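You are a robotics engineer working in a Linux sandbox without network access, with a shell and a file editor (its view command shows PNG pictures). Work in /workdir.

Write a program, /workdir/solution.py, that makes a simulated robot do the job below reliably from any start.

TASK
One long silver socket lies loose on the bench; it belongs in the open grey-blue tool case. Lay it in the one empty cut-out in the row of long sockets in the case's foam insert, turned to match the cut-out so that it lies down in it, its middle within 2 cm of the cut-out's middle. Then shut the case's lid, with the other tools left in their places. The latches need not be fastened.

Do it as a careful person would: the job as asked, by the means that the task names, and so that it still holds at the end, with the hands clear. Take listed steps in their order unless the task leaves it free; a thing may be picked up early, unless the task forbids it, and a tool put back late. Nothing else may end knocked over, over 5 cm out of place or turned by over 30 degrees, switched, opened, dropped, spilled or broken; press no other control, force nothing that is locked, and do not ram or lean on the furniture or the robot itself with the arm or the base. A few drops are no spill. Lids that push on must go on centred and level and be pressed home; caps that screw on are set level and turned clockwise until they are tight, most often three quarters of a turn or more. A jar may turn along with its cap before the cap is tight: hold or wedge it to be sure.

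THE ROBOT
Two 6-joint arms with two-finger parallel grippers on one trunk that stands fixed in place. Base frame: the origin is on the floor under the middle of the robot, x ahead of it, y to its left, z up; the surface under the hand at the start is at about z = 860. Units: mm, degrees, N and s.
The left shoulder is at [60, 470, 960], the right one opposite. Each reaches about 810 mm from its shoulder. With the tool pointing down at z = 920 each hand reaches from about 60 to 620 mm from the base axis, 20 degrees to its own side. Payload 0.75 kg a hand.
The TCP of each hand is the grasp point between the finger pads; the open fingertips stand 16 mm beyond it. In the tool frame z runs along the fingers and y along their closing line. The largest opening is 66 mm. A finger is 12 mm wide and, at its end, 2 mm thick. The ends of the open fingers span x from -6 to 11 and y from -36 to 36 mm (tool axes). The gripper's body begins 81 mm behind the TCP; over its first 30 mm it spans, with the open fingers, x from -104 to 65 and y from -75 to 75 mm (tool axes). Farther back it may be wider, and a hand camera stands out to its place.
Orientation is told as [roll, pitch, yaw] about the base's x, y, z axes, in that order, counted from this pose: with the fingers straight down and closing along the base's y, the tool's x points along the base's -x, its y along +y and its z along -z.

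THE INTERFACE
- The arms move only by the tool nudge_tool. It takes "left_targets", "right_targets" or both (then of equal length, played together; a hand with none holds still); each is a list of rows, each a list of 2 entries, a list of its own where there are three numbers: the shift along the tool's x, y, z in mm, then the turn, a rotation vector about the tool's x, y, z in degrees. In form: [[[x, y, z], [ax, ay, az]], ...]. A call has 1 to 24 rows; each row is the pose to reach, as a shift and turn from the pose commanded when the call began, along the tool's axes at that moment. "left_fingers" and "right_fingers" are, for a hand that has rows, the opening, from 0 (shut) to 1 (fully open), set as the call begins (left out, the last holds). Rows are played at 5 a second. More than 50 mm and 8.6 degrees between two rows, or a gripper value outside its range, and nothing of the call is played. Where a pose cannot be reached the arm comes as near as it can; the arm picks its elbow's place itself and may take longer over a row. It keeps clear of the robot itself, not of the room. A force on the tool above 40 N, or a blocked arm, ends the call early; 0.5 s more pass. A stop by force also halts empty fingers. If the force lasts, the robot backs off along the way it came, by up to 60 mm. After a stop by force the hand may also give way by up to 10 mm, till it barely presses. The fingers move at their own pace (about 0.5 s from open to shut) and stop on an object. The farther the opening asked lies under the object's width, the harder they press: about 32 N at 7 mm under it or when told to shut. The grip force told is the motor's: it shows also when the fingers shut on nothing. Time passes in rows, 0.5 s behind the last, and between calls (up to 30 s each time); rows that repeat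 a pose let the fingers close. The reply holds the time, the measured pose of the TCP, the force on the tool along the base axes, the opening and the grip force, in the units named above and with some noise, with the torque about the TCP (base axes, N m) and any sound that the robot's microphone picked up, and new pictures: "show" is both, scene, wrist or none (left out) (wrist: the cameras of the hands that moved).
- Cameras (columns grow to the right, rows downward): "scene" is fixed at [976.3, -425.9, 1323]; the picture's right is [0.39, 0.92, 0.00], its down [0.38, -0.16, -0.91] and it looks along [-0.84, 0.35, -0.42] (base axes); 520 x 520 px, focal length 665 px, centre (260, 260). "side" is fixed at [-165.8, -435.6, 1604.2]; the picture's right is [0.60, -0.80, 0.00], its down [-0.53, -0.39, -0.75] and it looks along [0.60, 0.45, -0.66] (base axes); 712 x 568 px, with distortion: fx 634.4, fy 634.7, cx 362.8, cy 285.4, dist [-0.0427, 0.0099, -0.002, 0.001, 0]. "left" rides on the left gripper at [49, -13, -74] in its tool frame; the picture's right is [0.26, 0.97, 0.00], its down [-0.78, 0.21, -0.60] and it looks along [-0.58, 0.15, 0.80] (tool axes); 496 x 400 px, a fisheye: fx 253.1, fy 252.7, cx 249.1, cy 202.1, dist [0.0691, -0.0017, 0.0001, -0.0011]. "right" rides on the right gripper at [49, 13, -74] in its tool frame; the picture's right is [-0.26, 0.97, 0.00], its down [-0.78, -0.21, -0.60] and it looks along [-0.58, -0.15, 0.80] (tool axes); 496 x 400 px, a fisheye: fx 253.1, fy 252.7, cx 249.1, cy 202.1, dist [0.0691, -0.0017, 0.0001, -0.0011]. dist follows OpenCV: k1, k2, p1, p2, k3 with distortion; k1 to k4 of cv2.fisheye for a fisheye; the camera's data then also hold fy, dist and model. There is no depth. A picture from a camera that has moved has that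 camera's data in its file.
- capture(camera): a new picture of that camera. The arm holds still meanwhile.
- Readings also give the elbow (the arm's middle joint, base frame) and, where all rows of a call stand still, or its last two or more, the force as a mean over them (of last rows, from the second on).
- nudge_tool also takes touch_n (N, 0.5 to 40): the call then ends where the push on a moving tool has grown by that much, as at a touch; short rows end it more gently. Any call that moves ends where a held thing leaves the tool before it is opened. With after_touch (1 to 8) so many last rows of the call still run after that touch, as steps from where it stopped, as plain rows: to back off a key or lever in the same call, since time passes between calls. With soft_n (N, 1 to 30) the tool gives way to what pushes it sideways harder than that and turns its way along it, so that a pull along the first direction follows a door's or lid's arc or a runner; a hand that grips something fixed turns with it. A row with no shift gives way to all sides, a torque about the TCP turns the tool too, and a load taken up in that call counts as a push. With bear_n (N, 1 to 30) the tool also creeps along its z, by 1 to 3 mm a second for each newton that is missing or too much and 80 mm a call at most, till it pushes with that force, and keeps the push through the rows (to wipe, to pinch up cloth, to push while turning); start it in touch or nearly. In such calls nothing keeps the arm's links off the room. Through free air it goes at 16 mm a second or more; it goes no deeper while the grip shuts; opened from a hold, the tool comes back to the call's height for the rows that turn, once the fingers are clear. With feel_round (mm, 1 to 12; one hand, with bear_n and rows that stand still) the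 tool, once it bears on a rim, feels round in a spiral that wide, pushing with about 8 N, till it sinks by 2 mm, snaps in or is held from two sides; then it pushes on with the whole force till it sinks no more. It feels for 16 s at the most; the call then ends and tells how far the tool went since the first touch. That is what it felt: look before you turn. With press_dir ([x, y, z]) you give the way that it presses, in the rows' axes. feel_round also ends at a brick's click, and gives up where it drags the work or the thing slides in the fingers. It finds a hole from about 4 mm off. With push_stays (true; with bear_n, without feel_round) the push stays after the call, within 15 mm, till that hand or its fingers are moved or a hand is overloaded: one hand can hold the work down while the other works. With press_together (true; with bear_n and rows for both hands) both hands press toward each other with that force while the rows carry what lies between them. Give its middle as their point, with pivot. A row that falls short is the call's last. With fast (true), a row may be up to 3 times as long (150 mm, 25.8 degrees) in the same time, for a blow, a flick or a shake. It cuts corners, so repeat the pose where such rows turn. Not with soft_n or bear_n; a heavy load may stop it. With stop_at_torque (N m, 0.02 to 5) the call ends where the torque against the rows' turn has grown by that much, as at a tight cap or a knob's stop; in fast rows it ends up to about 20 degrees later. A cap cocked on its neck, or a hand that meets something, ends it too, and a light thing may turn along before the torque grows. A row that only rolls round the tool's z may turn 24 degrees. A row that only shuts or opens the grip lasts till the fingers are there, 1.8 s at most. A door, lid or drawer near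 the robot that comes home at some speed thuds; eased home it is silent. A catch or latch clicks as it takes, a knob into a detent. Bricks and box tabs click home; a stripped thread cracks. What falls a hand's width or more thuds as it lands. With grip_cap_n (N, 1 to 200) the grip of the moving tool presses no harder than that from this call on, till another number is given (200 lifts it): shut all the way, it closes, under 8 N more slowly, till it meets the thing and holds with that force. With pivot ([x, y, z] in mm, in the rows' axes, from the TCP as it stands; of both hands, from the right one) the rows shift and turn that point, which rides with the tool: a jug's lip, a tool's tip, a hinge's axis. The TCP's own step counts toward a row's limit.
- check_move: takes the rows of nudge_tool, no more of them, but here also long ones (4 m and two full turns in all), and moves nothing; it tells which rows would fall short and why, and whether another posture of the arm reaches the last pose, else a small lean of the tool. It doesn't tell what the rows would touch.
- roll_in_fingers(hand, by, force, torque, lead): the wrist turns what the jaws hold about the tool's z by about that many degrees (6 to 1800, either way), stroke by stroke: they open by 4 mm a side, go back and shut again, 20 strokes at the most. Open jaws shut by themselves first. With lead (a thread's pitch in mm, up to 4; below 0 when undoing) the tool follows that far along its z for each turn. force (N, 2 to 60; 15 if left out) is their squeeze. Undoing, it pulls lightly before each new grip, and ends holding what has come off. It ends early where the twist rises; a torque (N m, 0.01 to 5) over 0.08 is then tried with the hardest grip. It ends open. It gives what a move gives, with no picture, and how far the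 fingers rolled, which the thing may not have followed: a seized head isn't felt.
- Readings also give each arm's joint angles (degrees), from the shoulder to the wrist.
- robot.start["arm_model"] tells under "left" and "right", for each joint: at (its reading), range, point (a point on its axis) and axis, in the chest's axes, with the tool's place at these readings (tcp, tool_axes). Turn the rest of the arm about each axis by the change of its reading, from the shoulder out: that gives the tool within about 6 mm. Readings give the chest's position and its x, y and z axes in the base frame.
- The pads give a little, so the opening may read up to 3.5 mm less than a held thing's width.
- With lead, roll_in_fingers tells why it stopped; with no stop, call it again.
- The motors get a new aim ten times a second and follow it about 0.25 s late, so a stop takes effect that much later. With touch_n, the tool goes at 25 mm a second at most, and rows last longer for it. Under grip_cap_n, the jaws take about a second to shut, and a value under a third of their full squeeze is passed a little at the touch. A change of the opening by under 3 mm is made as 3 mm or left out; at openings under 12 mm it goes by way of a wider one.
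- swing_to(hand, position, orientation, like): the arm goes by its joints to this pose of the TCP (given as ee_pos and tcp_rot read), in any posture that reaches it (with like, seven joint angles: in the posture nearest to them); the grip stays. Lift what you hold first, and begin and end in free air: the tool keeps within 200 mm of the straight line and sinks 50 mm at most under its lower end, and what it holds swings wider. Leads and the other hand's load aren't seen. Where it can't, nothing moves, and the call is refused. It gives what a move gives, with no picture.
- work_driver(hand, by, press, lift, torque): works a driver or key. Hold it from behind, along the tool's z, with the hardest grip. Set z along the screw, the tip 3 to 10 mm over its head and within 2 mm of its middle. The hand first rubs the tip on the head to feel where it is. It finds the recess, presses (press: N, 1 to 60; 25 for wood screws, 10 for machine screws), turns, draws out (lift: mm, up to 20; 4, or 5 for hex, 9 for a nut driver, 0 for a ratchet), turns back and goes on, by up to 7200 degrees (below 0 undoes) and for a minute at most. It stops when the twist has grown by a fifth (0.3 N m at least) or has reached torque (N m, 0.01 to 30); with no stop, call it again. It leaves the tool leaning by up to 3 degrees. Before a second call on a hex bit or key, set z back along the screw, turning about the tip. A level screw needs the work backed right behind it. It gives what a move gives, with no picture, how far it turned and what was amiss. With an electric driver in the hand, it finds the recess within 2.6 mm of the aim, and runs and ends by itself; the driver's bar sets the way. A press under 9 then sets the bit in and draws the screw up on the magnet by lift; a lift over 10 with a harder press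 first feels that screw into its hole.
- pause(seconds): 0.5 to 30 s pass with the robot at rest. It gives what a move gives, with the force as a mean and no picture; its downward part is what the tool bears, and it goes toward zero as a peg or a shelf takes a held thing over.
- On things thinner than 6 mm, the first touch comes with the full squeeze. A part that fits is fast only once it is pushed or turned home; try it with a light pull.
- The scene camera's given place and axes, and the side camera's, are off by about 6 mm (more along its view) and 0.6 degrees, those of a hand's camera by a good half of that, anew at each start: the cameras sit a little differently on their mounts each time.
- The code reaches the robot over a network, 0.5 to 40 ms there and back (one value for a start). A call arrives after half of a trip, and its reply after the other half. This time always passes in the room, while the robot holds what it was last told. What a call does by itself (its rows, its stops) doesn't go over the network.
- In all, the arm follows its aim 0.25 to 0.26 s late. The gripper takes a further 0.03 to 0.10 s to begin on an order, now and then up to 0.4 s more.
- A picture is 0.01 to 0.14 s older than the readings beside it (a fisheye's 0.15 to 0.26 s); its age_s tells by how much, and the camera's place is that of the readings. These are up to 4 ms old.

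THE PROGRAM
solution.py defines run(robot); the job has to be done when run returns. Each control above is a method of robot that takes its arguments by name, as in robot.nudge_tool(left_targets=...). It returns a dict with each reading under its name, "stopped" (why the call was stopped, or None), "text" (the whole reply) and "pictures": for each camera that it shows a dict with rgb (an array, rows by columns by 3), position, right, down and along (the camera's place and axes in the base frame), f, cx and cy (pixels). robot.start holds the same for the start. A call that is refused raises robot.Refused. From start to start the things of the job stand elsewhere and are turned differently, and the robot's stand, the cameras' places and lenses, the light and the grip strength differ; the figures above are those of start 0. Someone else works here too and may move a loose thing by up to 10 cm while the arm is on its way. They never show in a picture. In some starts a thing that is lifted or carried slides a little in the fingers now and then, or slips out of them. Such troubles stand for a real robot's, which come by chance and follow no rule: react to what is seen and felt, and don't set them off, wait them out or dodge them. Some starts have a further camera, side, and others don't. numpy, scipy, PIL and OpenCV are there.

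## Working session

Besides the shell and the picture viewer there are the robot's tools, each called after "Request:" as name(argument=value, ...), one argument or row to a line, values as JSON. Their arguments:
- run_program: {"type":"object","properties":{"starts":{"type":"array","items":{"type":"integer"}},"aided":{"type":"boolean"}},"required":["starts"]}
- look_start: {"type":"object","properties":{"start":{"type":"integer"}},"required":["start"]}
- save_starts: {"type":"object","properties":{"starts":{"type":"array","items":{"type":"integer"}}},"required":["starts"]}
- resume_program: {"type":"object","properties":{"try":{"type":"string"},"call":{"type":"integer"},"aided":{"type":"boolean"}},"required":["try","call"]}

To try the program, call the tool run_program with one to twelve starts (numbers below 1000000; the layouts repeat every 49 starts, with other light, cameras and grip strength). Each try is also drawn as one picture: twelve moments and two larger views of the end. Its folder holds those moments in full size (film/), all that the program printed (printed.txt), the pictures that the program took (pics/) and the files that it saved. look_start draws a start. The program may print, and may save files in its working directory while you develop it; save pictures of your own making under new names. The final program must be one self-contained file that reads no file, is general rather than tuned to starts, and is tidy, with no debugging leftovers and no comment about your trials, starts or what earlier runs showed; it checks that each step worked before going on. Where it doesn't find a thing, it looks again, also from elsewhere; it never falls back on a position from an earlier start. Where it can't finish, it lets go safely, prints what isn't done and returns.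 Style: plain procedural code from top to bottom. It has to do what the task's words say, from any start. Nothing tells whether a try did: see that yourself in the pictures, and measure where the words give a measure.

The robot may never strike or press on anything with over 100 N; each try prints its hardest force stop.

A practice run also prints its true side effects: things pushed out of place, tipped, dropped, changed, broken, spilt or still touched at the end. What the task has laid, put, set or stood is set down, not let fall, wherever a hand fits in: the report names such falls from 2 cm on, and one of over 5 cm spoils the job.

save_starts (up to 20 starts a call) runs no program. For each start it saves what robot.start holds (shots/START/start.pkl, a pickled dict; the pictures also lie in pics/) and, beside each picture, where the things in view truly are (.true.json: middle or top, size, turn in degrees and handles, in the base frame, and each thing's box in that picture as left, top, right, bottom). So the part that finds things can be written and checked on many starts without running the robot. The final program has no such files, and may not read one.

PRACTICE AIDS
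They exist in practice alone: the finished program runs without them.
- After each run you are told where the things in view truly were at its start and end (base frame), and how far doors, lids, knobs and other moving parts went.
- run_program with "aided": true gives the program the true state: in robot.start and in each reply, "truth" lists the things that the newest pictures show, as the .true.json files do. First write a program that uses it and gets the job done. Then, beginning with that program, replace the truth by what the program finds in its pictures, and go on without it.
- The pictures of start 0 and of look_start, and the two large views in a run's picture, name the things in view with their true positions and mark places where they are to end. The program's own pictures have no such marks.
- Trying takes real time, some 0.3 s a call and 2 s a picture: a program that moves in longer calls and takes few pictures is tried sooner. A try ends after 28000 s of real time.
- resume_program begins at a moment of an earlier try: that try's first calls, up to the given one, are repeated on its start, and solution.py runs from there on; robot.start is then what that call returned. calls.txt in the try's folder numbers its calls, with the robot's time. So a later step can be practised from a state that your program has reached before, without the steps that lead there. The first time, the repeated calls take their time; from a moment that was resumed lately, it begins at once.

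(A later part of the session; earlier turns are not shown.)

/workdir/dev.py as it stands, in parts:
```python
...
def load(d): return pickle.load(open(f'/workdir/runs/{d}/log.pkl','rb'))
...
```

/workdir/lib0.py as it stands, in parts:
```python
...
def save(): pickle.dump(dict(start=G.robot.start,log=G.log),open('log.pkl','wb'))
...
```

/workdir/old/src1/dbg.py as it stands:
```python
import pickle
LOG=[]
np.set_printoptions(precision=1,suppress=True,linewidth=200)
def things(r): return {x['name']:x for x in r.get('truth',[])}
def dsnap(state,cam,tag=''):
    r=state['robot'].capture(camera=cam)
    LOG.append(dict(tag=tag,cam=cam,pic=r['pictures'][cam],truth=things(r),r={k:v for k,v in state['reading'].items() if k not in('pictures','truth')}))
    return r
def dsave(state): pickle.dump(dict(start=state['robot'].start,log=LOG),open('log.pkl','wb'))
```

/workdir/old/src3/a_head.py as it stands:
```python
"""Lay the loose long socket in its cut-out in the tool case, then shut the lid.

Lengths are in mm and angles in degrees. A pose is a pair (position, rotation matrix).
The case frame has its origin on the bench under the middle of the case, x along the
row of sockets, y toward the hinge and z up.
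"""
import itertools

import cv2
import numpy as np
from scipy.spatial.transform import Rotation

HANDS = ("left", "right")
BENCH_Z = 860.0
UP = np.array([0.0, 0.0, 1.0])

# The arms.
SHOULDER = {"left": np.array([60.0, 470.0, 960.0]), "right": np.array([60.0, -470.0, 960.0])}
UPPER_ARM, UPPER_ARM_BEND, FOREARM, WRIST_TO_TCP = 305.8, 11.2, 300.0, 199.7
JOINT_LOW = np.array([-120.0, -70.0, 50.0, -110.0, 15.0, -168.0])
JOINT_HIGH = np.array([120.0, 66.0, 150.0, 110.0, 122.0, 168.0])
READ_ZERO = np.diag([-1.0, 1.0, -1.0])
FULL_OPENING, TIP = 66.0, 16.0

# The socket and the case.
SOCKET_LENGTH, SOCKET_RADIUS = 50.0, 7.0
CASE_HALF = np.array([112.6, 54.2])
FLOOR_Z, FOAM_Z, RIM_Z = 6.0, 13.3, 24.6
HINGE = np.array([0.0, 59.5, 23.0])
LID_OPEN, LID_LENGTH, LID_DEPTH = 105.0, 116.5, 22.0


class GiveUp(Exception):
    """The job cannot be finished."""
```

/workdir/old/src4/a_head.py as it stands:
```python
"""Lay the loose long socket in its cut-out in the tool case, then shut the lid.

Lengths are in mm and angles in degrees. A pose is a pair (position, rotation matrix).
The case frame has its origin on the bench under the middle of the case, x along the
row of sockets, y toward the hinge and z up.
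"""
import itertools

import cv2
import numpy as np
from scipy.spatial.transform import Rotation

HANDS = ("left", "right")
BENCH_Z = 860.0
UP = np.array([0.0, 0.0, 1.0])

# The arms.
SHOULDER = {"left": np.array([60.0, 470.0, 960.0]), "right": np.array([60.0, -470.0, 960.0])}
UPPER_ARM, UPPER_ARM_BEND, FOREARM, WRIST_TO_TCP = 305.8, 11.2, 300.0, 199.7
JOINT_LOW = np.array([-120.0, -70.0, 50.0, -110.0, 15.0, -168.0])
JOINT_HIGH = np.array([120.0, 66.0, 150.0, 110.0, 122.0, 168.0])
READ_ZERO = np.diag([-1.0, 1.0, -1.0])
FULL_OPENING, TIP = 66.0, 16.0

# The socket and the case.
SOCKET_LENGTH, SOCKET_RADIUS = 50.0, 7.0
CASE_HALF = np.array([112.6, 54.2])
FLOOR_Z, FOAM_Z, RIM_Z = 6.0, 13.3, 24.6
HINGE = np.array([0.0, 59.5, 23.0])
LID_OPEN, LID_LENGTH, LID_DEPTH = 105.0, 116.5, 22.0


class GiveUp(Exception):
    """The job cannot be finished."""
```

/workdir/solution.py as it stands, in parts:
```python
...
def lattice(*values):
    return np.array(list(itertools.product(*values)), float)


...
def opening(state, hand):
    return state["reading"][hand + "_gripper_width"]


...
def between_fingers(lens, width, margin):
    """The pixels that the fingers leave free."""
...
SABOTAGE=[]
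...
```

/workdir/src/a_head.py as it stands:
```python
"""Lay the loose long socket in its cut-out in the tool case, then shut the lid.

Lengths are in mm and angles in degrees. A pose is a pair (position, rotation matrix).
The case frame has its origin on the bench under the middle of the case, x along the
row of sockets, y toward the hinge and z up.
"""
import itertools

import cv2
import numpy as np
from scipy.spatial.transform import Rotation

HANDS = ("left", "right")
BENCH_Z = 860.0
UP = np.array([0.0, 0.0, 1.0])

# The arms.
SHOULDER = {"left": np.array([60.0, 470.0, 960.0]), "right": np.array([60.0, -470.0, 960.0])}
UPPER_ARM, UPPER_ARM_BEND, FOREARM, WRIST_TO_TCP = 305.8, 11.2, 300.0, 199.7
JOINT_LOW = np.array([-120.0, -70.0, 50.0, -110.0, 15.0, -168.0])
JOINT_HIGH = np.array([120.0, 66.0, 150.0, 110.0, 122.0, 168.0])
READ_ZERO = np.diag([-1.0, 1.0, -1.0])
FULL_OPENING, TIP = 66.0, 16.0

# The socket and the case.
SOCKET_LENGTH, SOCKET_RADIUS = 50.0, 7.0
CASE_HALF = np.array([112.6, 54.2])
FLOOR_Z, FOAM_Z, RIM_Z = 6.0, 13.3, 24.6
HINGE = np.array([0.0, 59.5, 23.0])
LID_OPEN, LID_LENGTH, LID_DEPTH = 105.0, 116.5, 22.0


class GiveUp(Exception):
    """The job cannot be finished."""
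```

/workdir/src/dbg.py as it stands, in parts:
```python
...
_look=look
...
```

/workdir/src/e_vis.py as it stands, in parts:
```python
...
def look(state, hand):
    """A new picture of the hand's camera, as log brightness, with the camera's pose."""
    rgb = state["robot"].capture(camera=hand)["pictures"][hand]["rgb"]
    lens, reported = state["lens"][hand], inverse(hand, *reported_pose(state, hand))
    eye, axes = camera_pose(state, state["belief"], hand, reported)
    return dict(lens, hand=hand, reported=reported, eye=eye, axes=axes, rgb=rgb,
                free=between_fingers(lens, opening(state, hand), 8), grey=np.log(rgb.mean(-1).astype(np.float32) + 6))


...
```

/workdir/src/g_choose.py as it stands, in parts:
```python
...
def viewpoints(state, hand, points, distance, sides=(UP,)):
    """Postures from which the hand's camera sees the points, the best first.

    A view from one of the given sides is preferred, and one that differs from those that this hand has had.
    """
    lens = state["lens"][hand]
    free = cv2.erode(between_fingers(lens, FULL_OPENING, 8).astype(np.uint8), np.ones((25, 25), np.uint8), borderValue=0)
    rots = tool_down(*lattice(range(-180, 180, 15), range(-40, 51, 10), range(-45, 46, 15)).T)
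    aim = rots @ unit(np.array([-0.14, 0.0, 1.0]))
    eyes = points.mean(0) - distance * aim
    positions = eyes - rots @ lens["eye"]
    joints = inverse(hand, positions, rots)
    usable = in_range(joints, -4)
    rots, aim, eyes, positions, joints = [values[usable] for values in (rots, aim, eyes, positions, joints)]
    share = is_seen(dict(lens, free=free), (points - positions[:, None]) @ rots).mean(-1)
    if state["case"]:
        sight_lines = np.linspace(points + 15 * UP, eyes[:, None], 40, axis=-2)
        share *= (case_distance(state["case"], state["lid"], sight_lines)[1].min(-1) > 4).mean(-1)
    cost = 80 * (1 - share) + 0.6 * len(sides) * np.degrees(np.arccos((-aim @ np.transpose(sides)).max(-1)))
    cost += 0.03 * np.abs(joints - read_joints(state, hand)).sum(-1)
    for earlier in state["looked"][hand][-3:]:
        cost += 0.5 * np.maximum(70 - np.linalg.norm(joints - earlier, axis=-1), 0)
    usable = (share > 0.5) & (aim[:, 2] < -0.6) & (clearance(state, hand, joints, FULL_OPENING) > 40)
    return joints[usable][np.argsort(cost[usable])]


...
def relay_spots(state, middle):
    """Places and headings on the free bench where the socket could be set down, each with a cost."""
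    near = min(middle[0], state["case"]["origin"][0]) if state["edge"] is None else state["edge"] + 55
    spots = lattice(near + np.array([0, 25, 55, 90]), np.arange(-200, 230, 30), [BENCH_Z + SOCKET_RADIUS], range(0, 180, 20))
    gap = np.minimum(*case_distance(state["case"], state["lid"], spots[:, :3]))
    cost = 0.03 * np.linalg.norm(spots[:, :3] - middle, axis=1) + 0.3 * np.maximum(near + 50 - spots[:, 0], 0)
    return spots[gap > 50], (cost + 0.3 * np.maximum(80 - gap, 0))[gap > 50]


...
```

```bash
cd /workdir && cat src/j_*.py src/k_*.py src/dbg.py
```

```text
# ---------------------------------------------------------------- shutting the lid

def straddle(angle, lean):
    """Where (y, z in the case frame) the open fingertips' middle goes to have the lid between them at an angle.

    The outer fingertip stays a little inside the arc of the lid's edge.
    """
    middles = lattice(np.arange(-110, 60, 2), np.arange(20, 110, 2))
    half = FULL_OPENING / 2 * np.array([np.cos(np.radians(lean)), np.sin(np.radians(lean))])
    tips = middles[:, None] + [-half, half]
    miss = 1.7 * (np.degrees(np.arctan2(tips[..., 1], -tips[..., 0])).mean(1) - angle)
    return HINGE[1:] + middles[np.argmin(np.hypot(miss, np.linalg.norm(tips, axis=-1).max(1) - (LID_LENGTH - 19)))]


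def lid_route(first_lean, last_lean):
    """Rows of fingertip place, lean toward the front and lid angle: astride the lid's edge, round to shut, off it."""
    corner = HINGE + turn("x", -LID_OPEN) @ [0, -LID_LENGTH, LID_DEPTH]
    route = [(*(corner + turn("x", first_lean) @ [0, -15, rise])[1:], first_lean, LID_OPEN) for rise in (55, -14)]
    for angle in np.linspace(LID_OPEN - 7, 29, 11):
        lean = np.interp(angle, [55, LID_OPEN], [last_lean, first_lean])
        route.append((*straddle(angle, lean), lean, angle - 10))
    half = (turn("x", last_lean) @ [0, FULL_OPENING / 2, 0])[1:]
    for front_tip in ([-47, RIM_Z + 11], [-56, RIM_Z + 8], [-68, RIM_Z + 8]):
        route.append((*(half + front_tip), last_lean, 5.0))
    return np.array(route)


def plan_lid(state):
    """The hand and the joint waypoints for shutting the lid; the first lies clear of it."""
    plans = []
    for first_lean, last_lean in lattice([0, 10, 20, 30, 40], [30, 45]):
        y, z, lean, lid = lid_route(first_lean, last_lean).T
        for hand, side, pitch, x in itertools.product(HANDS, (0, 180), range(-40, 41, 10), (0, -85, 85)):
            rots = case_pose(state)[1] @ turn("x", lean) @ tool_down(side, pitch)
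            positions = from_case(state["case"], np.c_[x + 0 * y, y, z]) - TIP * rots[..., 2]
            positions -= 15 * np.sin(np.radians(pitch)) * turn("z", state["case"]["yaw"] + side)[:, 0]
            joints = inverse(hand, positions, rots)
            margin = np.minimum(joints - JOINT_LOW + [0, 0, 12, 0, 0, 0], JOINT_HIGH - joints).min()
            if margin > 0 and np.abs(np.diff(joints, axis=0)).max() < 30:
                room = clearance(dict(state, lid=lid), hand, joints, FULL_OPENING, "lid").min()
                cost = 0.005 * pitch ** 2 + 0.01 * first_lean ** 2 + 0.1 * last_lean + 0.15 * abs(x)
                plans.append((cost + max(15 - margin, 0) + 2 * max(20 - room, 0), hand, joints))
                debug_plan[round(plans[-1][0], 6)] = int(first_lean), int(last_lean), side, pitch, x, round(margin), round(room)
    if not plans:
        raise GiveUp("the lid is out of reach")
    debug("lid plan", debug_plan[round(min(plan[0] for plan in plans), 6)])
    return min(plans, key=lambda plan: plan[0])[1:]


def swing_lid(state, hand, joints):
    """Tip the lid over with the back finger and ease it down on the front finger; True if the tools are hidden then."""
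    use_hand(state, hand)
    set_fingers(state, hand, FULL_OPENING)
    if not travel(state, hand, joints[0]):
        return False
    before = state["case"]["origin"]
    sight_case(state, look(state, hand))
    if np.linalg.norm(state["case"]["origin"] - before) > 12 or not follow(state, hand, joints[1:2], 15.0):
        return False
    follow(state, hand, joints[2:], 5.0, learn=False)
    shut = refit_case(state, look(state, hand)) is None
    position, rot = read_pose(state, hand)
    follow(state, hand, [inverse(hand, position + 40 * UP, rot)], 15.0)
    return shut


def press_lid(state, hand):
    """Press the lid home with the fingertips; True if they meet it as low as a shut lid is."""
    set_fingers(state, hand, 8)
    top = from_case(state["case"], np.array([0, -32, HINGE[2] + LID_DEPTH]))
    places = [[*top + 30 * UP, yaw] for yaw in range(0, 180, 30)]
    cost, rots = grip_options(state, hand, places, (-20, -10, 0, 10, 20), 8, "foam")
    rot = rots.reshape(-1, 3, 3)[np.argmin(cost)]
    debug("press", ypr(rot), round(cost.min()))
    touched = (travel(state, hand, inverse(hand, top - TIP * rot[:, 2] + 40 * UP, rot))
               and settle(state, hand, top - TIP * rot[:, 2] + 18 * UP, rot) and feel_down(state, hand, -UP, 28))
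    gap = fingertip_height(state, hand) - top[2]
    debug("lid gap", touched, round(gap, 1))
    back_off(state, hand, 60)
    return touched and abs(gap) < 12


# ---------------------------------------------------------------- the job

def get_ready(state):
    """Learn the cameras, park the hands, and find the case and its empty cut-out."""
    for hand in HANDS:
        state["lens"][hand] = make_lens(state["reading"]["pictures"][hand], *reported_pose(state, hand))
    for hand in HANDS:
        swing(state, hand, park(hand))
    find_case(state)
    for hand in HANDS[::-1]:
        study_case(state, hand)
    if state["empty"] is None:
        raise GiveUp("no empty cut-out was found")


def stow_socket(state):
    """Move the socket, by way of the bench if need be, until it is seen to lie in its cut-out."""
    socket, places = None, SEARCH_PLACES
    for _ in range(10):
        socket = socket or find_socket(state, places)
        plan = plan_move(state, socket)
        debug("PLAN", plan["hand"], round(plan["cost"]), plan["endwise"], plan["spot"], ypr(plan["take"]), ypr(plan["leave"]), "edge", state["edge"])
        places = [place[:2] for place in (socket[0], plan["spot"]) if place is not None] + SEARCH_PLACES
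        socket = move_socket(state, plan, socket)
        if not socket:
            set_fingers(state, plan["hand"], SIDE_OPENING)
            seated, socket = inspect_case(state, plan["hand"])
            if seated:
                return
    raise GiveUp("the socket does not stay in its cut-out")


def shut_case(state):
    """Shut the lid and press it home."""
    for _ in range(3):
        hand, joints = plan_lid(state)
        if swing_lid(state, hand, joints):
            state["lid"] = 0.0
            if press_lid(state, hand):
                return
            state["lid"] = LID_OPEN
        view_into_case(state, hand, [0.0])
    raise GiveUp("the lid does not shut")


def withdraw(state):
    """Set down whatever is still held, and park both hands."""
    for hand in state["command"]:
        if state["reading"][hand + "_grip_force"] > 5 and opening(state, hand) > 9:
            feel_down(state, hand, -UP, fingertip_height(state, hand) - BENCH_Z + 10)
            set_fingers(state, hand, min(opening(state, hand) + 12, FULL_OPENING))
            back_off(state, hand, 50)
        travel(state, hand, park(hand))


def run(robot):
    state = new_state(robot)
    undone = "the socket is not in its cut-out and the lid is not shut"
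    try:
        get_ready(state)
        stow_socket(state)
        undone = "the lid is not shut"
        shut_case(state)
    except (GiveUp, robot.Refused) as reason:
        print("Not done: %s (%s)." % (undone, reason))
    try:
        withdraw(state)
    except robot.Refused as reason:
        print("Not done: the hands are not parked (%s)." % reason)
import pickle
LOG=[]
np.set_printoptions(precision=1,suppress=True,linewidth=200)
QUIET=("sight","edge","socket","dip","case","touch","down")
def debug(*a):
    print('[%d]'%len(LOG),*a,file=open('full.txt','a'))
def things(r): return {x['name']:x for x in r.get('truth',[])}
_look=look
def look(state,hand):
    v=_look(state,hand)
    LOG.append(dict(view={k:x for k,x in v.items() if k not in('rays','grey')},pose=read_pose(state,hand),width=opening(state,hand),belief=state['belief'].copy(),case=state['case'],lens={k:x for k,x in state['lens'][hand].items() if k!='rays'}))
    return v
def dsave(state): pickle.dump(dict(lens=state['lens'],log=LOG),open('log.pkl','wb'))
def ypr(R):
    a=Rotation.from_matrix(R@np.diag([1.,-1,-1])).as_euler('ZXY',degrees=True); return '%.0f,%.0f,%.0f'%(a[0],a[2],a[1])

debug_plan={}
SABOTAGE=[]
_run=run
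def run(robot):
    global new_state
    box=[]; _new=new_state
    def new_state(r): box.append(_new(r)); return box[0]
    try: _run(robot)
    finally: dsave(box[0])
def sabotage(state,hand,goal,rot,toward):
    along,side,twist=SABOTAGE.pop(0); debug('SABOTAGE',along,side,twist)
    r=turn('z',twist)@rot
    g=goal+(5+along)*toward+side*np.cross(UP,toward)
    if twist: settle(state,hand,goal+14*UP,rot); settle(state,hand,g+14*UP,r)
    else: settle(state,hand,g+3*UP,r)
    feel_down(state,hand,-UP,30); set_fingers(state,hand,22); back_off(state,hand,50)
    return True
```

```bash
cd /workdir && mkdir -p old/src5 && cp src/* old/src5/ && grep -h "sight" runs/*/full.txt | awk '{print $5}' | sort | uniq -c; awk 'length > 120 && !/debug/ {print FILENAME":"FNR": "length}' src/[a-z]_*.py; grep -n "debug\|SABOTAGE\|ypr" src/[a-z]_*.py | cut -c1-90
```

```text
    744 3
     49 None
src/g_choose.py:14: 121
src/g_choose.py:69: 125
src/c_move.py:70:            debug("STOPPED", state["reading"]["stopped"], [f.name for f i
src/f_find.py:95:        debug("sight", view["hand"], known, empty, round(score, 2), round
src/f_find.py:112:    debug("case", [round(fit[1], 2) for fit in fits], to_case(state["cas
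src/f_find.py:138:    debug("slot", np.argmax(sharpness) - 12, round(sharpness.max() / (sh
src/f_find.py:155:        debug("stray area", round(len(points) * pixel ** 2))
src/f_find.py:163:    debug("stray", (guess[0] - pose[0]) @ pose[1], round(heading(axis)),
src/f_find.py:262:    debug("edge", round(float(strength.max()), 3), points[0, np.argmax(s
src/h_survey.py:77:    debug("socket", view["hand"], [(round(fit[1], 2), fit[0][0][:2], ro
src/i_work.py:11:            debug("touch", round(sunk, 1), "of", aim, state["reading"][ha
src/i_work.py:77:        debug("astride", back, miss, round(twist), socket[0])
src/i_work.py:104:        debug("gripped", opening(state, hand), (socket[0] - read_pose(st
src/i_work.py:141:    debug("held", opening(state, hand), round(stayed[0], 2), (stayed[1] 
src/i_work.py:165:        debug("dip", "move", (hover - read_pose(state, hand)[0]) @ case[
src/i_work.py:168:    if SABOTAGE and sabotage(state, hand, hover, rot, away): return None
src/i_work.py:176:        debug("down", miss @ case[1], round(beyond, 1))
src/i_work.py:188:    debug("open"); look(state, hand)
src/i_work.py:192:    debug("slid", (read_pose(state, hand)[0] - position) @ np.c_[np.cros
src/j_lid.py:43:                debug_plan[round(plans[-1][0], 6)] = int(first_lean), int(
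src/j_lid.py:46:    debug("lid plan", debug_plan[round(min(plan[0] for plan in plans), 6)]
src/j_lid.py:74:    debug("press", ypr(rot), round(cost.min()))
src/j_lid.py:78:    debug("lid gap", touched, round(gap, 1))
src/k_run.py:22:        debug("PLAN", plan["hand"], round(plan["cost"]), plan["endwise"], 
```

```bash
cd /workdir && python - <<'EOF'
import re
p='src/g_choose.py'; s=open(p).read()
s=s.replace('''    free = cv2.erode(between_fingers(lens, FULL_OPENING, 8).astype(np.uint8), np.ones((25, 25), np.uint8), borderValue=0)
''','''    free = between_fingers(lens, FULL_OPENING, 8).astype(np.uint8)
    free = cv2.erode(free, np.ones((25, 25), np.uint8), borderValue=0)
''')
s=s.replace('''    spots = lattice(near + np.array([0, 25, 55, 90]), np.arange(-200, 230, 30), [BENCH_Z + SOCKET_RADIUS], range(0, 180, 20))
''','''    spots = lattice(near + np.array([0, 25, 55, 90]), range(-200, 230, 30), [BENCH_Z + SOCKET_RADIUS],
                    range(0, 180, 20))
''')
open(p,'w').write(s)
p='src/a_head.py'; s=open(p).read()
s=s.replace('''shut the lid.

Lengths are''','''shut the lid.

The hand cameras find the case and the socket, and each sight of the case also corrects the arms'
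readings. Heights are found by touch. Where no hand can carry the socket straight to its cut-out, it is
first set down on the bench and gripped afresh.

Lengths are''')
open(p,'w').write(s)
EOF
cat > final.sh <<'EOF'
#!/bin/bash
cd /workdir
python - <<'PY'
import glob,re
parts=[]
for f in sorted(glob.glob('src/[a-z]_*.py')):
    lines=[l for l in open(f).read().split('\n') if not re.match(r'\s*(debug\(|debug_plan\[|if SABOTAGE)',l)]
    parts.append('\n'.join(lines).strip('\n'))
open('solution.py','w').write('\n\n\n'.join(parts)+'\n')
PY
python -m pyflakes solution.py; python -m pycodestyle --max-line-length=120 solution.py 2>&1 | head; grep -n -i "debug\|sabot\|ypr\|open(" solution.py; wc solution.py
EOF
chmod +x final.sh; ./final.sh; python - <<'EOF'
import ast,re
src=open('/workdir/solution.py').read()
t=ast.parse(src)
names=[n.name for n in t.body if isinstance(n,(ast.FunctionDef,ast.ClassDef))]
for n in t.body:
    if isinstance(n,ast.Assign):
        for x in ast.walk(n.targets[0]):
            if isinstance(x,ast.Name): names.append(x.id)
print([n for n in names if len(re.findall(r'\b'+n+r'\b',src))<2])
# unused locals / params
for f in ast.walk(t):
    if isinstance(f,ast.FunctionDef):
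        st={x.id for x in ast.walk(f) if isinstance(x,ast.Name) and isinstance(x.ctx,ast.Store)}|{a.arg for a in f.args.args}
        ld={x.id for x in ast.walk(f) if isinstance(x,ast.Name) and isinstance(x.ctx,ast.Load)}
        u=st-ld-{'_'}
        if u: print(f.name,u)
print(max(len(l) for l in src.split('\n')))
EOF
grep -n '"rgb"\|rgb=' solution.py
```

```text
python3.13: No module named pycodestyle
 1375  8800 68227 solution.py
[]
120
439:    height, breadth = picture["rgb"].shape[:2]
465:    rgb = state["robot"].capture(camera=hand)["pictures"][hand]["rgb"]
468:    return dict(lens, hand=hand, reported=reported, eye=eye, axes=axes, rgb=rgb,
python3.13: No module named pyflakes
```

```bash
cd /workdir && python - <<'EOF'
p='src/e_vis.py'; s=open(p).read()
s=s.replace('''    return dict(lens, hand=hand, reported=reported, eye=eye, axes=axes, rgb=rgb,
                free=between_fingers(lens, opening(state, hand), 8), grey=np.log(rgb.mean(-1).astype(np.float32) + 6))
''','''    return dict(lens, hand=hand, reported=reported, eye=eye, axes=axes,
                free=between_fingers(lens, opening(state, hand), 8), grey=np.log(rgb.mean(-1).astype(np.float32) + 6))
''')
open(p,'w').write(s)
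p='src/dbg.py'; s=open(p).read()
s=s.replace('''    v=_look(state,hand)
''','''    v=_look(state,hand); v['rgb']=np.dstack([np.clip(np.exp(v['grey'])-6,0,255).round().astype(np.uint8)]*3)
''')
open(p,'w').write(s)
EOF
sed -i 's/^python -m pyflakes solution.py; python -m pycodestyle.*head; grep/grep/' final.sh; ./final.sh; python - <<'EOF'
import symtable,builtins,importlib.util
src=open('/workdir/solution.py').read()
spec=importlib.util.spec_from_file_location('s','/workdir/solution.py'); m=importlib.util.module_from_spec(spec); spec.loader.exec_module(m)
def walk(t):
    for s in t.get_symbols():
        if s.is_global() and s.is_referenced() and not hasattr(m,s.get_name()) and not hasattr(builtins,s.get_name()): print('undefined',t.get_name(),s.get_name())
    for c in t.get_children(): walk(c)
walk(symtable.symtable(src,'s','exec'))
print('ok')
EOF
rm -rf __pycache__; sed -n '/^def slide_home/,/^def move_socket/p' solution.py
```

```text
 1375  8799 68218 solution.py
undefined top wide
undefined top thick
undefined top z
undefined top x
undefined top y
ok
def slide_home(state, hand, away):
    """Let the socket's far end tip into the cut-out, grip it lightly, slide it up to the end wall and let go."""
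    ease_up(state, hand)
    set_fingers(state, hand, 21)
    set_fingers(state, hand, 10)
    position, rot = read_pose(state, hand)
    follow(state, hand, [inverse(hand, position + 9 * away - UP, rot)], 3.0, learn=False)
    set_fingers(state, hand, 22)
    state["doubt"][18:, 18:] += np.diag([25.0, 25.0, 1.0])
    back_off(state, hand, 50)


def move_socket(state, plan, socket):
```

Request:
run_program(
  starts=[196,250,304,358,412,466],
)

```text
start 196: the program ran to its end; ended at 250 s after 146 calls; force stops 0; side effects: none; picture: runs/025_start196/film.png
truly, at the start (base frame, mm): 10 mm deep socket middle [335.0, 100.0, 867.0], turned -90.0 degrees; tool case foam top [398.0, -176.0, 874.0], turned -20.0 degrees; tool case lid middle [429.0, -88.0, 933.0], turned to 105.0 degrees (shut 0.0, open 105.0); tool case left latch middle [386.0, -67.0, 1006.0], turned to 80.0 degrees (shut 0.0, open 80.0); tool case right latch middle [476.0, -100.0, 1006.0], turned to 80.0 degrees (shut 0.0, open 80.0); 11 mm deep socket middle [352.0, -183.0, 874.0], turned -20.0 degrees; 12 mm deep socket middle [329.0, -175.0, 874.0], turned -20.0 degrees; 13 mm deep socket middle [304.0, -166.0, 875.0], turned -20.0 degrees; 9 mm deep socket middle [403.0, -201.0, 872.0], turned -20.0 degrees; tee handle head middle [362.0, -149.0, 875.0], slid to -0.0 (shut 0.0, open 47.0); 8 mm deep socket middle [428.0, -210.0, 872.0], turned -20.0 degrees; sliding tee handle middle [362.0, -149.0, 872.0], turned -20.0 degrees; tool case middle [397.0, -178.0, 872.0], turned -20.0 degrees; spinner handle middle [386.0, -135.0, 877.0], turned -109.0 degrees; 7 mm deep socket middle [453.0, -219.0, 872.0], turned -19.0 degrees; 6 mm deep socket middle [478.0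, -228.0, 872.0], turned -19.0 degrees
truly, at the end (base frame, mm): 10 mm deep socket middle [378.0, -186.0, 873.0], turned -19.0 degrees; tool case foam top [399.0, -169.0, 874.0], turned -19.0 degrees; tool case lid middle [399.0, -169.0, 904.0], turned to -0.0 degrees (shut 0.0, open 105.0); tool case left latch middle [331.0, -221.0, 890.0], turned to 79.5 degrees (shut 0.0, open 80.0); tool case right latch middle [421.0, -252.0, 890.0], turned to 79.5 degrees (shut 0.0, open 80.0); parts tray middle [550.0, 385.0, 870.0], turned -94.0 degrees; 11 mm deep socket middle [354.0, -177.0, 874.0], turned -19.0 degrees; 9 mm deep socket middle [403.0, -194.0, 872.0], turned -19.0 degrees; 8 mm deep socket middle [428.0, -203.0, 872.0], turned -19.0 degrees; 12 mm deep socket middle [330.0, -169.0, 874.0], turned -19.0 degrees; 7 mm deep socket middle [453.0, -212.0, 872.0], turned -19.0 degrees; 13 mm deep socket middle [305.0, -160.0, 875.0], turned -19.0 degrees; 6 mm deep socket middle [478.0, -220.0, 872.0], turned -19.0 degrees; tool case middle [399.0, -171.0, 872.0], turned -19.0 degrees; sliding tee handle middle [363.0, -143.0, 872.0], turned -19.0 degrees; spinner handle middle [387.0, -128.0, 877.0], turned -109.0 degrees
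truly, parts that move: tool case lid turns from 0 (shut) to 105 (open) degrees: 105 at the start, -0 to 105 on the way, -0 at the end; tool case left latch turns from 0 (shut) to 80 (open) degrees: 80 at the start, 79.5 to 80 on the way, 79.5 at the end; tool case right latch turns from 0 (shut) to 80 (open) degrees: 80 at the start, 79.5 to 80 on the way, 79.5 at the end; tee handle head slides from 0 (shut) to 47 (open) mm: -0 at the start, -0 to -0 on the way, -0 at the end; universal joint cross turns from 0 (shut) to 40 (open) degrees: 0 at the start, 0 to 0 on the way, -0 at the end; breaker bar head turns from 0 (shut) to 90 (open) degrees: -0 at the start, -0 to -0 on the way, -0 at the end; ratchet drive square turns from 0 (shut) to 360 (open) degrees: -0 at the start, -0 to -0 on the way, -0 at the end; universal joint tip turns from 0 (shut) to 40 (open) degrees: 0 at the start, 0 to 0 on the way, -0 at the end

start 250: the program ran to its end; ended at 340 s after 197 calls; force stops 0; side effects: none; picture: runs/025_start250/film.png
truly, at the start (base frame, mm): 10 mm deep socket middle [335.0, 200.0, 867.0], turned -90.0 degrees; tool case foam top [395.0, -164.0, 874.0], turned -46.0 degrees; tool case lid middle [462.0, -99.0, 933.0], turned to 105.0 degrees (shut 0.0, open 105.0); tool case left latch middle [432.0, -61.0, 1006.0], turned to 80.0 degrees (shut 0.0, open 80.0); tool case right latch middle [499.0, -130.0, 1006.0], turned to 80.0 degrees (shut 0.0, open 80.0); 8 mm deep socket middle [407.0, -208.0, 872.0], turned -46.0 degrees; 9 mm deep socket middle [388.0, -189.0, 872.0], turned -46.0 degrees; 7 mm deep socket middle [425.0, -227.0, 872.0], turned -46.0 degrees; 11 mm deep socket middle [350.0, -150.0, 874.0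], turned -46.0 degrees; 6 mm deep socket middle [444.0, -246.0, 872.0], turned -46.0 degrees; tool case middle [394.0, -165.0, 872.0], turned -46.0 degrees; 12 mm deep socket middle [333.0, -132.0, 874.0], turned -46.0 degrees; tee handle head middle [375.0, -124.0, 875.0], slid to -0.0 (shut 0.0, open 47.0); sliding tee handle middle [375.0, -124.0, 872.0], turned -46.0 degrees; 13 mm deep socket middle [315.0, -114.0, 875.0], turned -46.0 degrees; spinner handle middle [402.0, -122.0, 877.0], turned -136.0 degrees
truly, at the end (base frame, mm): 10 mm deep socket middle [376.0, -162.0, 873.0], turned -45.0 degrees; tool case foam top [401.0, -156.0, 874.0], turned -46.0 degrees; tool case lid middle [401.0, -156.0, 904.0], turned to -0.0 degrees (shut 0.0, open 105.0); tool case right latch middle [384.0, -240.0, 890.0], turned to 79.6 degrees (shut 0.0, open 80.0); tool case left latch middle [317.0, -171.0, 890.0], turned to 79.6 degrees (shut 0.0, open 80.0); 6 mm deep socket middle [449.0, -237.0, 872.0], turned -46.0 degrees; 7 mm deep socket middle [431.0, -218.0, 872.0], turned -46.0 degrees; 8 mm deep socket middle [412.0, -199.0, 872.0], turned -46.0 degrees; parts tray middle [550.0, 485.0, 870.0], turned -94.0 degrees; 9 mm deep socket middle [395.0, -181.0, 872.0], turned -46.0 degrees; tool case middle [400.0, -157.0, 872.0], turned -46.0 degrees; 11 mm deep socket middle [357.0, -142.0, 873.0], turned -45.0 degrees; universal joint tip middle [490.0, -194.0, 872.0], turned to -0.0 degrees (shut 0.0, open 40.0); universal joint middle [476.0, -179.0, 872.0], turned -46.0 degrees; 12 mm deep socket middle [339.0, -125.0, 874.0], turned -46.0 degrees; tee handle head middle [381.0, -116.0, 875.0], slid to -0.0 (shut 0.0, open 47.0)
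truly, parts that move: tool case lid turns from 0 (shut) to 105 (open) degrees: 105 at the start, -0 to 105 on the way, -0 at the end; tool case left latch turns from 0 (shut) to 80 (open) degrees: 80 at the start, 79.6 to 80 on the way, 79.6 at the end; tool case right latch turns from 0 (shut) to 80 (open) degrees: 80 at the start, 79.6 to 80 on the way, 79.6 at the end; tee handle head slides from 0 (shut) to 47 (open) mm: -0 at the start, -0 to -0 on the way, -0 at the end; universal joint tip turns from 0 (shut) to 40 (open) degrees: 0 at the start, 0 to 0 on the way, -0 at the end; universal joint cross turns from 0 (shut) to 40 (open) degrees: 0 at the start, 0 to 0 on the way, -0 at the end; ratchet drive square turns from 0 (shut) to 360 (open) degrees: -0 at the start, -0 to -0 on the way, -0 at the end; breaker bar head turns from 0 (shut) to 90 (open) degrees: -0 at the start, -0 to -0 on the way, -0 at the end

start 304: the program ran to its end; ended at 197 s after 113 calls; force stops 0; side effects: none; picture: runs/025_start304/film.png
truly, at the start (base frame, mm): 10 mm deep socket middle [335.0, 50.0, 867.0], turned -90.0 degrees; tool case foam top [334.0, -265.0, 874.0], turned -48.0 degrees; tool case lid middle [403.0, -202.0, 933.0], turned to 105.0 degrees (shut 0.0, open 105.0); tool case left latch middle [374.0, -163.0, 1006.0], turned to 80.0 degrees (shut 0.0, open 80.0); tool case right latch middle [439.0, -234.0, 1006.0], turned to 80.0 degrees (shut 0.0, open 80.0); 9 mm deep socket middle [326.0, -290.0, 872.0], turned -48.0 degrees; 11 mm deep socket middle [290.0, -250.0, 874.0], turned -48.0 degrees; 8 mm deep socket middle [344.0, -309.0, 872.0], turned -48.0 degrees; 12 mm deep socket middle [273.0, -232.0, 874.0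], turned -48.0 degrees; tee handle head middle [315.0, -224.0, 875.0], slid to -0.0 (shut 0.0, open 47.0); 7 mm deep socket middle [362.0, -329.0, 872.0], turned -47.0 degrees; tool case middle [333.0, -266.0, 872.0], turned -48.0 degrees; sliding tee handle middle [315.0, -224.0, 872.0], turned -48.0 degrees; 13 mm deep socket middle [255.0, -212.0, 875.0], turned -48.0 degrees; spinner handle middle [343.0, -223.0, 877.0], turned -137.0 degrees; 6 mm deep socket middle [380.0, -348.0, 872.0], turned -47.0 degrees
truly, at the end (base frame, mm): 10 mm deep socket middle [315.0, -265.0, 873.0], turned -47.0 degrees; tool case foam top [341.0, -260.0, 874.0], turned -47.0 degrees; tool case lid middle [341.0, -260.0, 904.0], turned to -0.0 degrees (shut 0.0, open 105.0); tool case right latch middle [321.0, -343.0, 890.0], turned to 79.5 degrees (shut 0.0, open 80.0); 6 mm deep socket middle [387.0, -342.0, 872.0], turned -47.0 degrees; 7 mm deep socket middle [370.0, -323.0, 872.0], turned -47.0 degrees; tool case left latch middle [256.0, -273.0, 890.0], turned to 79.5 degrees (shut 0.0, open 80.0); 8 mm deep socket middle [351.0, -303.0, 872.0], turned -47.0 degrees; 9 mm deep socket middle [333.0, -284.0, 872.0], turned -47.0 degrees; tool case middle [340.0, -261.0, 872.0], turned -47.0 degrees; 11 mm deep socket middle [297.0, -245.0, 873.0], turned -47.0 degrees; 12 mm deep socket middle [279.0, -226.0, 874.0], turned -47.0 degrees; sliding tee handle middle [322.0, -218.0, 872.0], turned -47.0 degrees; 13 mm deep socket middle [262.0, -207.0, 875.0], turned -47.0 degrees; spinner handle middle [349.0, -217.0, 877.0], turned -137.0 degrees; parts tray middle [550.0, 335.0, 870.0], turned -94.0 degrees
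truly, parts that move: tool case lid turns from 0 (shut) to 105 (open) degrees: 105 at the start, -0 to 105 on the way, -0 at the end; tool case left latch turns from 0 (shut) to 80 (open) degrees: 80 at the start, 79.5 to 80 on the way, 79.5 at the end; tool case right latch turns from 0 (shut) to 80 (open) degrees: 80 at the start, 79.5 to 80 on the way, 79.5 at the end; tee handle head slides from 0 (shut) to 47 (open) mm: -0 at the start, -0 to -0 on the way, -0 at the end; universal joint tip turns from 0 (shut) to 40 (open) degrees: 0 at the start, 0 to 0 on the way, 0 at the end; universal joint cross turns from 0 (shut) to 40 (open) degrees: 0 at the start, 0 to 0 on the way, -0 at the end; breaker bar head turns from 0 (shut) to 90 (open) degrees: -0 at the start, -0 to -0 on the way, -0 at the end; ratchet drive square turns from 0 (shut) to 360 (open) degrees: -0 at the start, -0 to -0 on the way, -0 at the end

start 358: the program ran to its end; ended at 205 s after 121 calls; force stops 0; side effects: none; picture: runs/025_start358/film.png
truly, at the start (base frame, mm): 10 mm deep socket middle [335.0, 100.0, 867.0], turned -90.0 degrees; tool case foam top [350.0, -216.0, 874.0], turned -112.0 degrees; tool case lid middle [436.0, -251.0, 933.0], turned to 105.0 degrees (shut 0.0, open 105.0); tool case right latch middle [423.0, -298.0, 1006.0], turned to 80.0 degrees (shut 0.0, open 80.0); tool case left latch middle [459.0, -209.0, 1006.0], turned to 80.0 degrees (shut 0.0, open 80.0); universal joint tip middle [350.0, -312.0, 872.0], turned to 0.0 degrees (shut 0.0, open 40.0); universal joint middle [358.0, -293.0, 872.0], turned -5.0 degrees; 6 mm deep socket middle [294.0, -293.0, 872.0], turned -112.0 degrees; 7 mm deep socket middle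 [304.0, -269.0, 872.0], turned -112.0 degrees; 8 mm deep socket middle [314.0, -244.0, 872.0], turned -113.0 degrees; 9 mm deep socket middle [324.0, -220.0, 872.0], turned -113.0 degrees; tool case middle [348.0, -215.0, 872.0], turned -112.0 degrees; tee handle head middle [379.0, -181.0, 875.0], slid to -0.0 (shut 0.0, open 47.0); spinner handle middle [392.0, -206.0, 877.0], turned 158.0 degrees; sliding tee handle middle [379.0, -181.0, 872.0], turned -112.0 degrees; 11 mm deep socket middle [345.0, -170.0, 874.0], turned -112.0 degrees
truly, at the end (base frame, mm): 10 mm deep socket middle [336.0, -195.0, 873.0], turned -113.0 degrees; tool case foam top [352.0, -216.0, 874.0], turned -112.0 degrees; tool case lid middle [352.0, -216.0, 904.0], turned to -0.0 degrees (shut 0.0, open 105.0); 6 mm deep socket middle [296.0, -292.0, 872.0], turned -113.0 degrees; 7 mm deep socket middle [306.0, -267.0, 872.0], turned -113.0 degrees; tool case right latch middle [267.0, -233.0, 890.0], turned to 79.7 degrees (shut 0.0, open 80.0); 8 mm deep socket middle [316.0, -244.0, 872.0], turned -112.0 degrees; 9 mm deep socket middle [326.0, -220.0, 872.0], turned -112.0 degrees; tool case middle [350.0, -215.0, 872.0], turned -112.0 degrees; tee handle head middle [380.0, -182.0, 875.0], slid to -0.0 (shut 0.0, open 47.0); sliding tee handle middle [380.0, -182.0, 872.0], turned -112.0 degrees; 11 mm deep socket middle [346.0, -170.0, 874.0], turned -112.0 degrees; parts tray middle [550.0, 385.0, 870.0], turned -94.0 degrees; tool case left latch middle [304.0, -144.0, 890.0], turned to 79.7 degrees (shut 0.0, open 80.0); 12 mm deep socket middle [357.0, -145.0, 874.0], turned -112.0 degrees; 13 mm deep socket middle [366.0, -122.0, 875.0], turned -112.0 degrees
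truly, parts that move: tool case lid turns from 0 (shut) to 105 (open) degrees: 105 at the start, -0 to 105 on the way, -0 at the end; tool case right latch turns from 0 (shut) to 80 (open) degrees: 80 at the start, 79.7 to 80 on the way, 79.7 at the end; tool case left latch turns from 0 (shut) to 80 (open) degrees: 80 at the start, 79.7 to 80 on the way, 79.7 at the end; universal joint tip turns from 0 (shut) to 40 (open) degrees: 0 at the start, 0 to 0 on the way, 0 at the end; tee handle head slides from 0 (shut) to 47 (open) mm: -0 at the start, -0 to -0 on the way, -0 at the end; universal joint cross turns from 0 (shut) to 40 (open) degrees: 0 at the start, 0 to 0 on the way, -0 at the end; breaker bar head turns from 0 (shut) to 90 (open) degrees: -0 at the start, -0 to -0 on the way, -0 at the end; ratchet drive square turns from 0 (shut) to 360 (open) degrees: -0 at the start, -0 to -0 on the way, -0 at the end

start 412: the program ran to its end; ended at 196 s after 107 calls; force stops 0; side effects: none; picture: runs/025_start412/film.png
truly, at the start (base frame, mm): 10 mm deep socket middle [335.0, 150.0, 867.0], turned -90.0 degrees; tool case foam top [410.0, 25.0, 874.0], turned -164.0 degrees; tool case lid middle [436.0, -65.0, 933.0], turned to 105.0 degrees (shut 0.0, open 105.0); tool case right latch middle [391.0, -83.0, 1006.0], turned to 80.0 degrees (shut 0.0, open 80.0); tool case left latch middle [483.0, -56.0, 1006.0], turned to 80.0 degrees (shut 0.0, open 80.0); universal joint tip middle [334.0, -35.0, 872.0], turned to 0.0 degrees (shut 0.0, open 40.0); universal joint cross middle [344.0, -32.0, 872.0], turned to 0.0 degrees (shut 0.0, open 40.0); universal joint middle [354.0, -29.0, 872.0], turned -57.0 degrees;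 6 mm deep socket middle [315.0, 21.0, 872.0], turned -164.0 degrees; 7 mm deep socket middle [340.0, 28.0, 872.0], turned -164.0 degrees; 8 mm deep socket middle [366.0, 36.0, 872.0], turned -164.0 degrees; 9 mm deep socket middle [391.0, 43.0, 872.0], turned -165.0 degrees; tool case middle [410.0, 27.0, 872.0], turned -164.0 degrees; 11 mm deep socket middle [443.0, 58.0, 874.0], turned -164.0 degrees; 12 mm deep socket middle [467.0, 64.0, 874.0], turned -164.0 degrees; tee handle head middle [455.0, 24.0, 875.0], slid to -0.0 (shut 0.0, open 47.0)
truly, at the end (base frame, mm): 10 mm deep socket middle [421.0, 49.0, 873.0], turned -165.0 degrees; tool case foam top [413.0, 24.0, 874.0], turned -165.0 degrees; tool case lid middle [413.0, 24.0, 904.0], turned to -0.0 degrees (shut 0.0, open 105.0); parts tray middle [550.0, 435.0, 870.0], turned -94.0 degrees; tool case right latch middle [348.0, 80.0, 890.0], turned to 79.8 degrees (shut 0.0, open 80.0); tool case left latch middle [441.0, 106.0, 890.0], turned to 79.8 degrees (shut 0.0, open 80.0); microfibre cloth middle [620.0, -510.0, 866.0], its own corners [[508.0, -432.0, 863.0], [534.0, -605.0, 863.0], [731.0, -588.0, 864.0], [706.0, -403.0, 863.0]], 95% lying open; breaker bar head middle [576.0, 212.0, 866.0], turned to -0.0 degrees (shut 0.0, open 90.0)
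truly, parts that move: tool case lid turns from 0 (shut) to 105 (open) degrees: 105 at the start, -0 to 105 on the way, -0 at the end; tool case right latch turns from 0 (shut) to 80 (open) degrees: 80 at the start, 79.8 to 80 on the way, 79.8 at the end; tool case left latch turns from 0 (shut) to 80 (open) degrees: 80 at the start, 79.8 to 80 on the way, 79.8 at the end; universal joint tip turns from 0 (shut) to 40 (open) degrees: 0 at the start, 0 to 0 on the way, 0 at the end; universal joint cross turns from 0 (shut) to 40 (open) degrees: 0 at the start, 0 to 0 on the way, -0 at the end; tee handle head slides from 0 (shut) to 47 (open) mm: -0 at the start, -0 to -0 on the way, -0 at the end; breaker bar head turns from 0 (shut) to 90 (open) degrees: -0 at the start, -0 to -0 on the way, -0 at the end

start 466: the program ran to its end; ended at 191 s after 118 calls; force stops 0; side effects: none; picture: runs/025_start466/film.png
truly, at the start (base frame, mm): 10 mm deep socket middle [385.0, 100.0, 867.0], turned -90.0 degrees; tool case foam top [503.0, -286.0, 874.0], turned -17.0 degrees; tool case lid middle [531.0, -197.0, 933.0], turned to 105.0 degrees (shut 0.0, open 105.0); tool case left latch middle [486.0, -178.0, 1006.0], turned to 80.0 degrees (shut 0.0, open 80.0); 13 mm deep socket middle [408.0, -280.0, 875.0], turned -17.0 degrees; 12 mm deep socket middle [434.0, -288.0, 874.0], turned -17.0 degrees; 11 mm deep socket middle [457.0, -295.0, 874.0], turned -17.0 degrees; tee handle head middle [466.0, -260.0, 875.0], slid to -0.0 (shut 0.0, open 47.0); spinner handle middle [489.0, -245.0, 877.0], turned -107.0 degrees; sliding tee handle middle [466.0, -260.0, 872.0], turned -17.0 degrees; tool case right latch middle [578.0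, -207.0, 1006.0], turned to 80.0 degrees (shut 0.0, open 80.0); 9 mm deep socket middle [509.0, -311.0, 872.0], turned -18.0 degrees; parts tray middle [600.0, 385.0, 870.0], turned -94.0 degrees; tool case middle [502.0, -288.0, 872.0], turned -17.0 degrees; 8 mm deep socket middle [534.0, -319.0, 872.0], turned -18.0 degrees; 7 mm deep socket middle [560.0, -327.0, 872.0], turned -17.0 degrees
truly, at the end (base frame, mm): 10 mm deep socket middle [483.0, -302.0, 873.0], turned 163.0 degrees; tool case foam top [504.0, -285.0, 874.0], turned -17.0 degrees; tool case lid middle [504.0, -285.0, 904.0], turned to -0.0 degrees (shut 0.0, open 105.0); tool case left latch middle [437.0, -339.0, 890.0], turned to 79.7 degrees (shut 0.0, open 80.0); 13 mm deep socket middle [409.0, -279.0, 875.0], turned -17.0 degrees; 12 mm deep socket middle [434.0, -287.0, 874.0], turned -17.0 degrees; 11 mm deep socket middle [458.0, -294.0, 873.0], turned -17.0 degrees; tool case right latch middle [529.0, -367.0, 890.0], turned to 79.7 degrees (shut 0.0, open 80.0); 9 mm deep socket middle [508.0, -310.0, 872.0], turned -17.0 degrees; tool case middle [503.0, -287.0, 872.0], turned -17.0 degrees; 8 mm deep socket middle [534.0, -317.0, 872.0], turned -17.0 degrees; 7 mm deep socket middle [559.0, -325.0, 872.0], turned -17.0 degrees; 6 mm deep socket middle [584.0, -333.0, 872.0], turned -17.0 degrees; parts tray middle [600.0, 385.0, 870.0], turned -94.0 degrees
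truly, parts that move: tool case lid turns from 0 (shut) to 105 (open) degrees: 105 at the start, -0 to 105 on the way, -0 at the end; tool case left latch turns from 0 (shut) to 80 (open) degrees: 80 at the start, 79.7 to 80 on the way, 79.7 at the end; tee handle head slides from 0 (shut) to 47 (open) mm: -0 at the start, -0 to -0 on the way, -0 at the end; tool case right latch turns from 0 (shut) to 80 (open) degrees: 80 at the start, 79.7 to 80 on the way, 79.7 at the end; universal joint cross turns from 0 (shut) to 40 (open) degrees: 0 at the start, 0 to 0 on the way, -0 at the end; breaker bar head turns from 0 (shut) to 90 (open) degrees: -0 at the start, -0 to -0 on the way, -0 at the end; ratchet drive square turns from 0 (shut) to 360 (open) degrees: -0 at the start, -0 to -0 on the way, -0 at the end; ratchet reversing dial turns from -25 (shut) to 25 (open) degrees: 25 at the start, 25 to 25 on the way, 25 at the end
```

```bash
cd /workdir && ls start0 start0/pics shots | head -70; python - <<'EOF'
import json,glob
f=sorted(glob.glob('/workdir/shots/0/**/*.true.json',recursive=True))
print(f)
d=json.load(open(f[0]))
items=d if isinstance(d,list) else d.get('things',d)
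for x in items:
    if '10 mm' in str(x) or 'foam' in str(x) or 'cut' in str(x): print(x)
EOF
```

```text
shots:
0
1
10
11
12
13
14
15
16
17
18
19
2
20
21
22
23
24
25
26
27
28
29
3
30
31
32
33
34
4
5
6
7
8
9

start0:
pics

start0/pics:
000_left.json
000_left.png
000_right.json
000_right.png
000_scene.json
000_scene.png
000_side.json
000_side.png
['/workdir/shots/0/pics/000_left.true.json', '/workdir/shots/0/pics/000_right.true.json', '/workdir/shots/0/pics/000_scene.true.json', '/workdir/shots/0/pics/000_side.true.json']
{'name': '10 mm deep socket', 'centre': [335.0, 100.0, 867.0], 'size': [14.0, 14.0, 50.0], 'yaw': -90.0, 'tilt': 90, 'foot_top_z': [859.0, 875.0], 'box': [269, 103, 296, 147]}
{'name': 'tool case foam', 'top': [398.0, -176.0, 874.0], 'size': [200.0, 96.0], 'yaw': -20.0}
```

View /workdir/runs/025_start466/film.png

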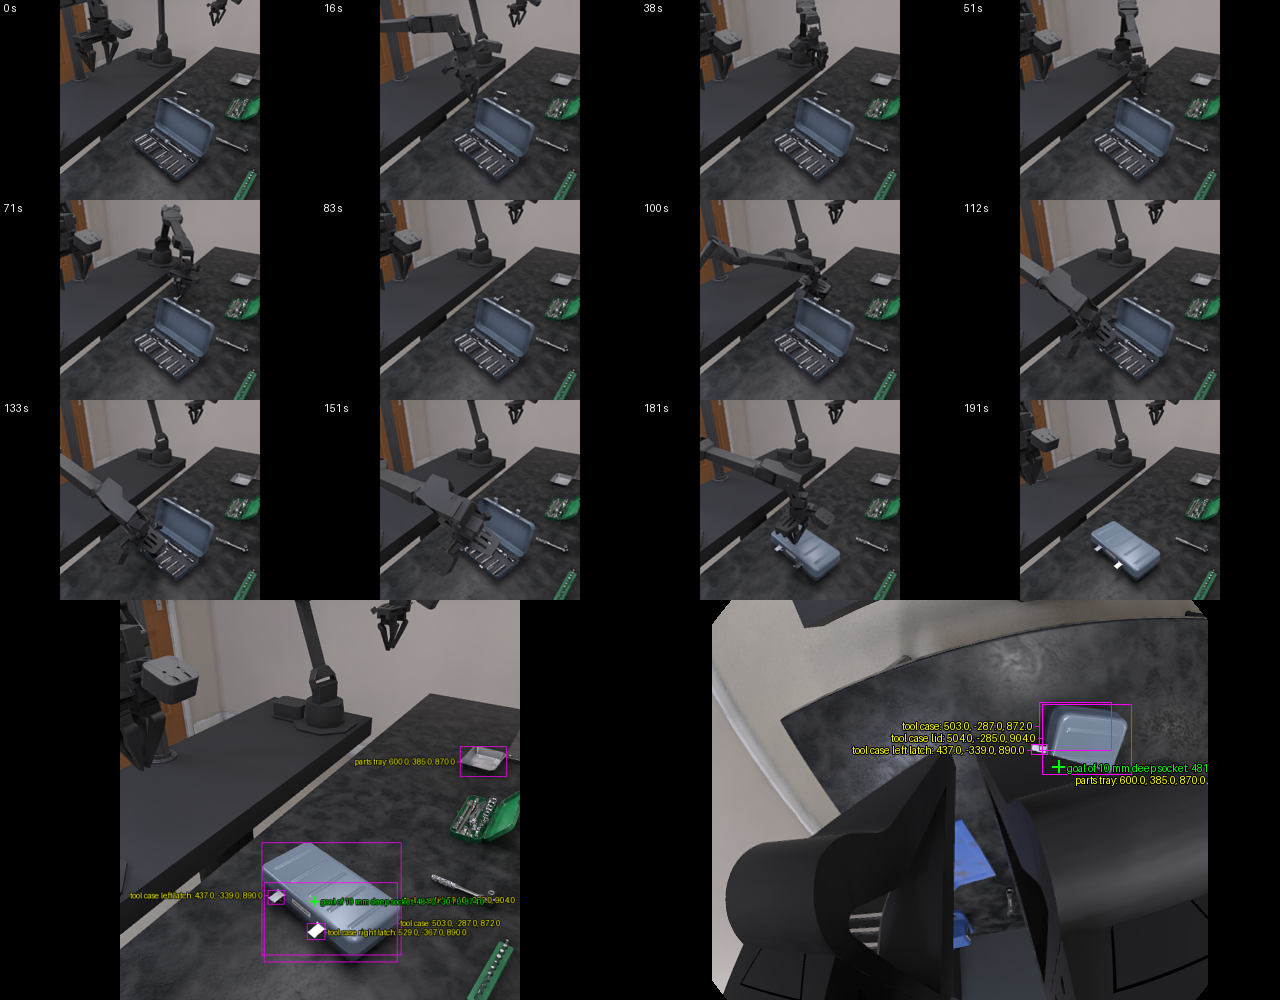

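```bash
cd /workdir && ls runs/025_start466/pics | head -40; python - <<'EOF'
from PIL import Image
import glob
fs=sorted(glob.glob('/workdir/runs/025_start466/pics/*.png'))
fs=[f for f in fs if 'right' in f]
print(len(fs))
sel=[fs[3],fs[-4],fs[-3]]
ims=[Image.open(f).convert('RGB') for f in sel]
W=sum(i.width for i in ims)
out=Image.new('RGB',(W,400))
x=0
for i in ims: out.paste(i,(x,0)); x+=i.width
out.save('/workdir/v/a.png'); print(sel)
EOF
```

```text
000_left.json
000_left.png
000_right.json
000_right.png
000_scene.json
000_scene.png
000_side.json
000_side.png
005_right.json
005_right.png
007_right.json
007_right.png
011_right.json
011_right.png
015_left.json
015_left.png
018_left.json
018_left.png
020_left.json
020_left.png
024_left.json
024_left.png
028_left.json
028_left.png
030_left.json
030_left.png
038_left.json
038_left.png
063_right.json
063_right.png
071_right.json
071_right.png
080_right.json
080_right.png
087_right.json
087_right.png
089_right.json
089_right.png
093_right.json
093_right.png
14
['/workdir/runs/025_start466/pics/011_right.png', '/workdir/runs/025_start466/pics/117_right.png', '/workdir/runs/025_start466/pics/120_right.png']
```

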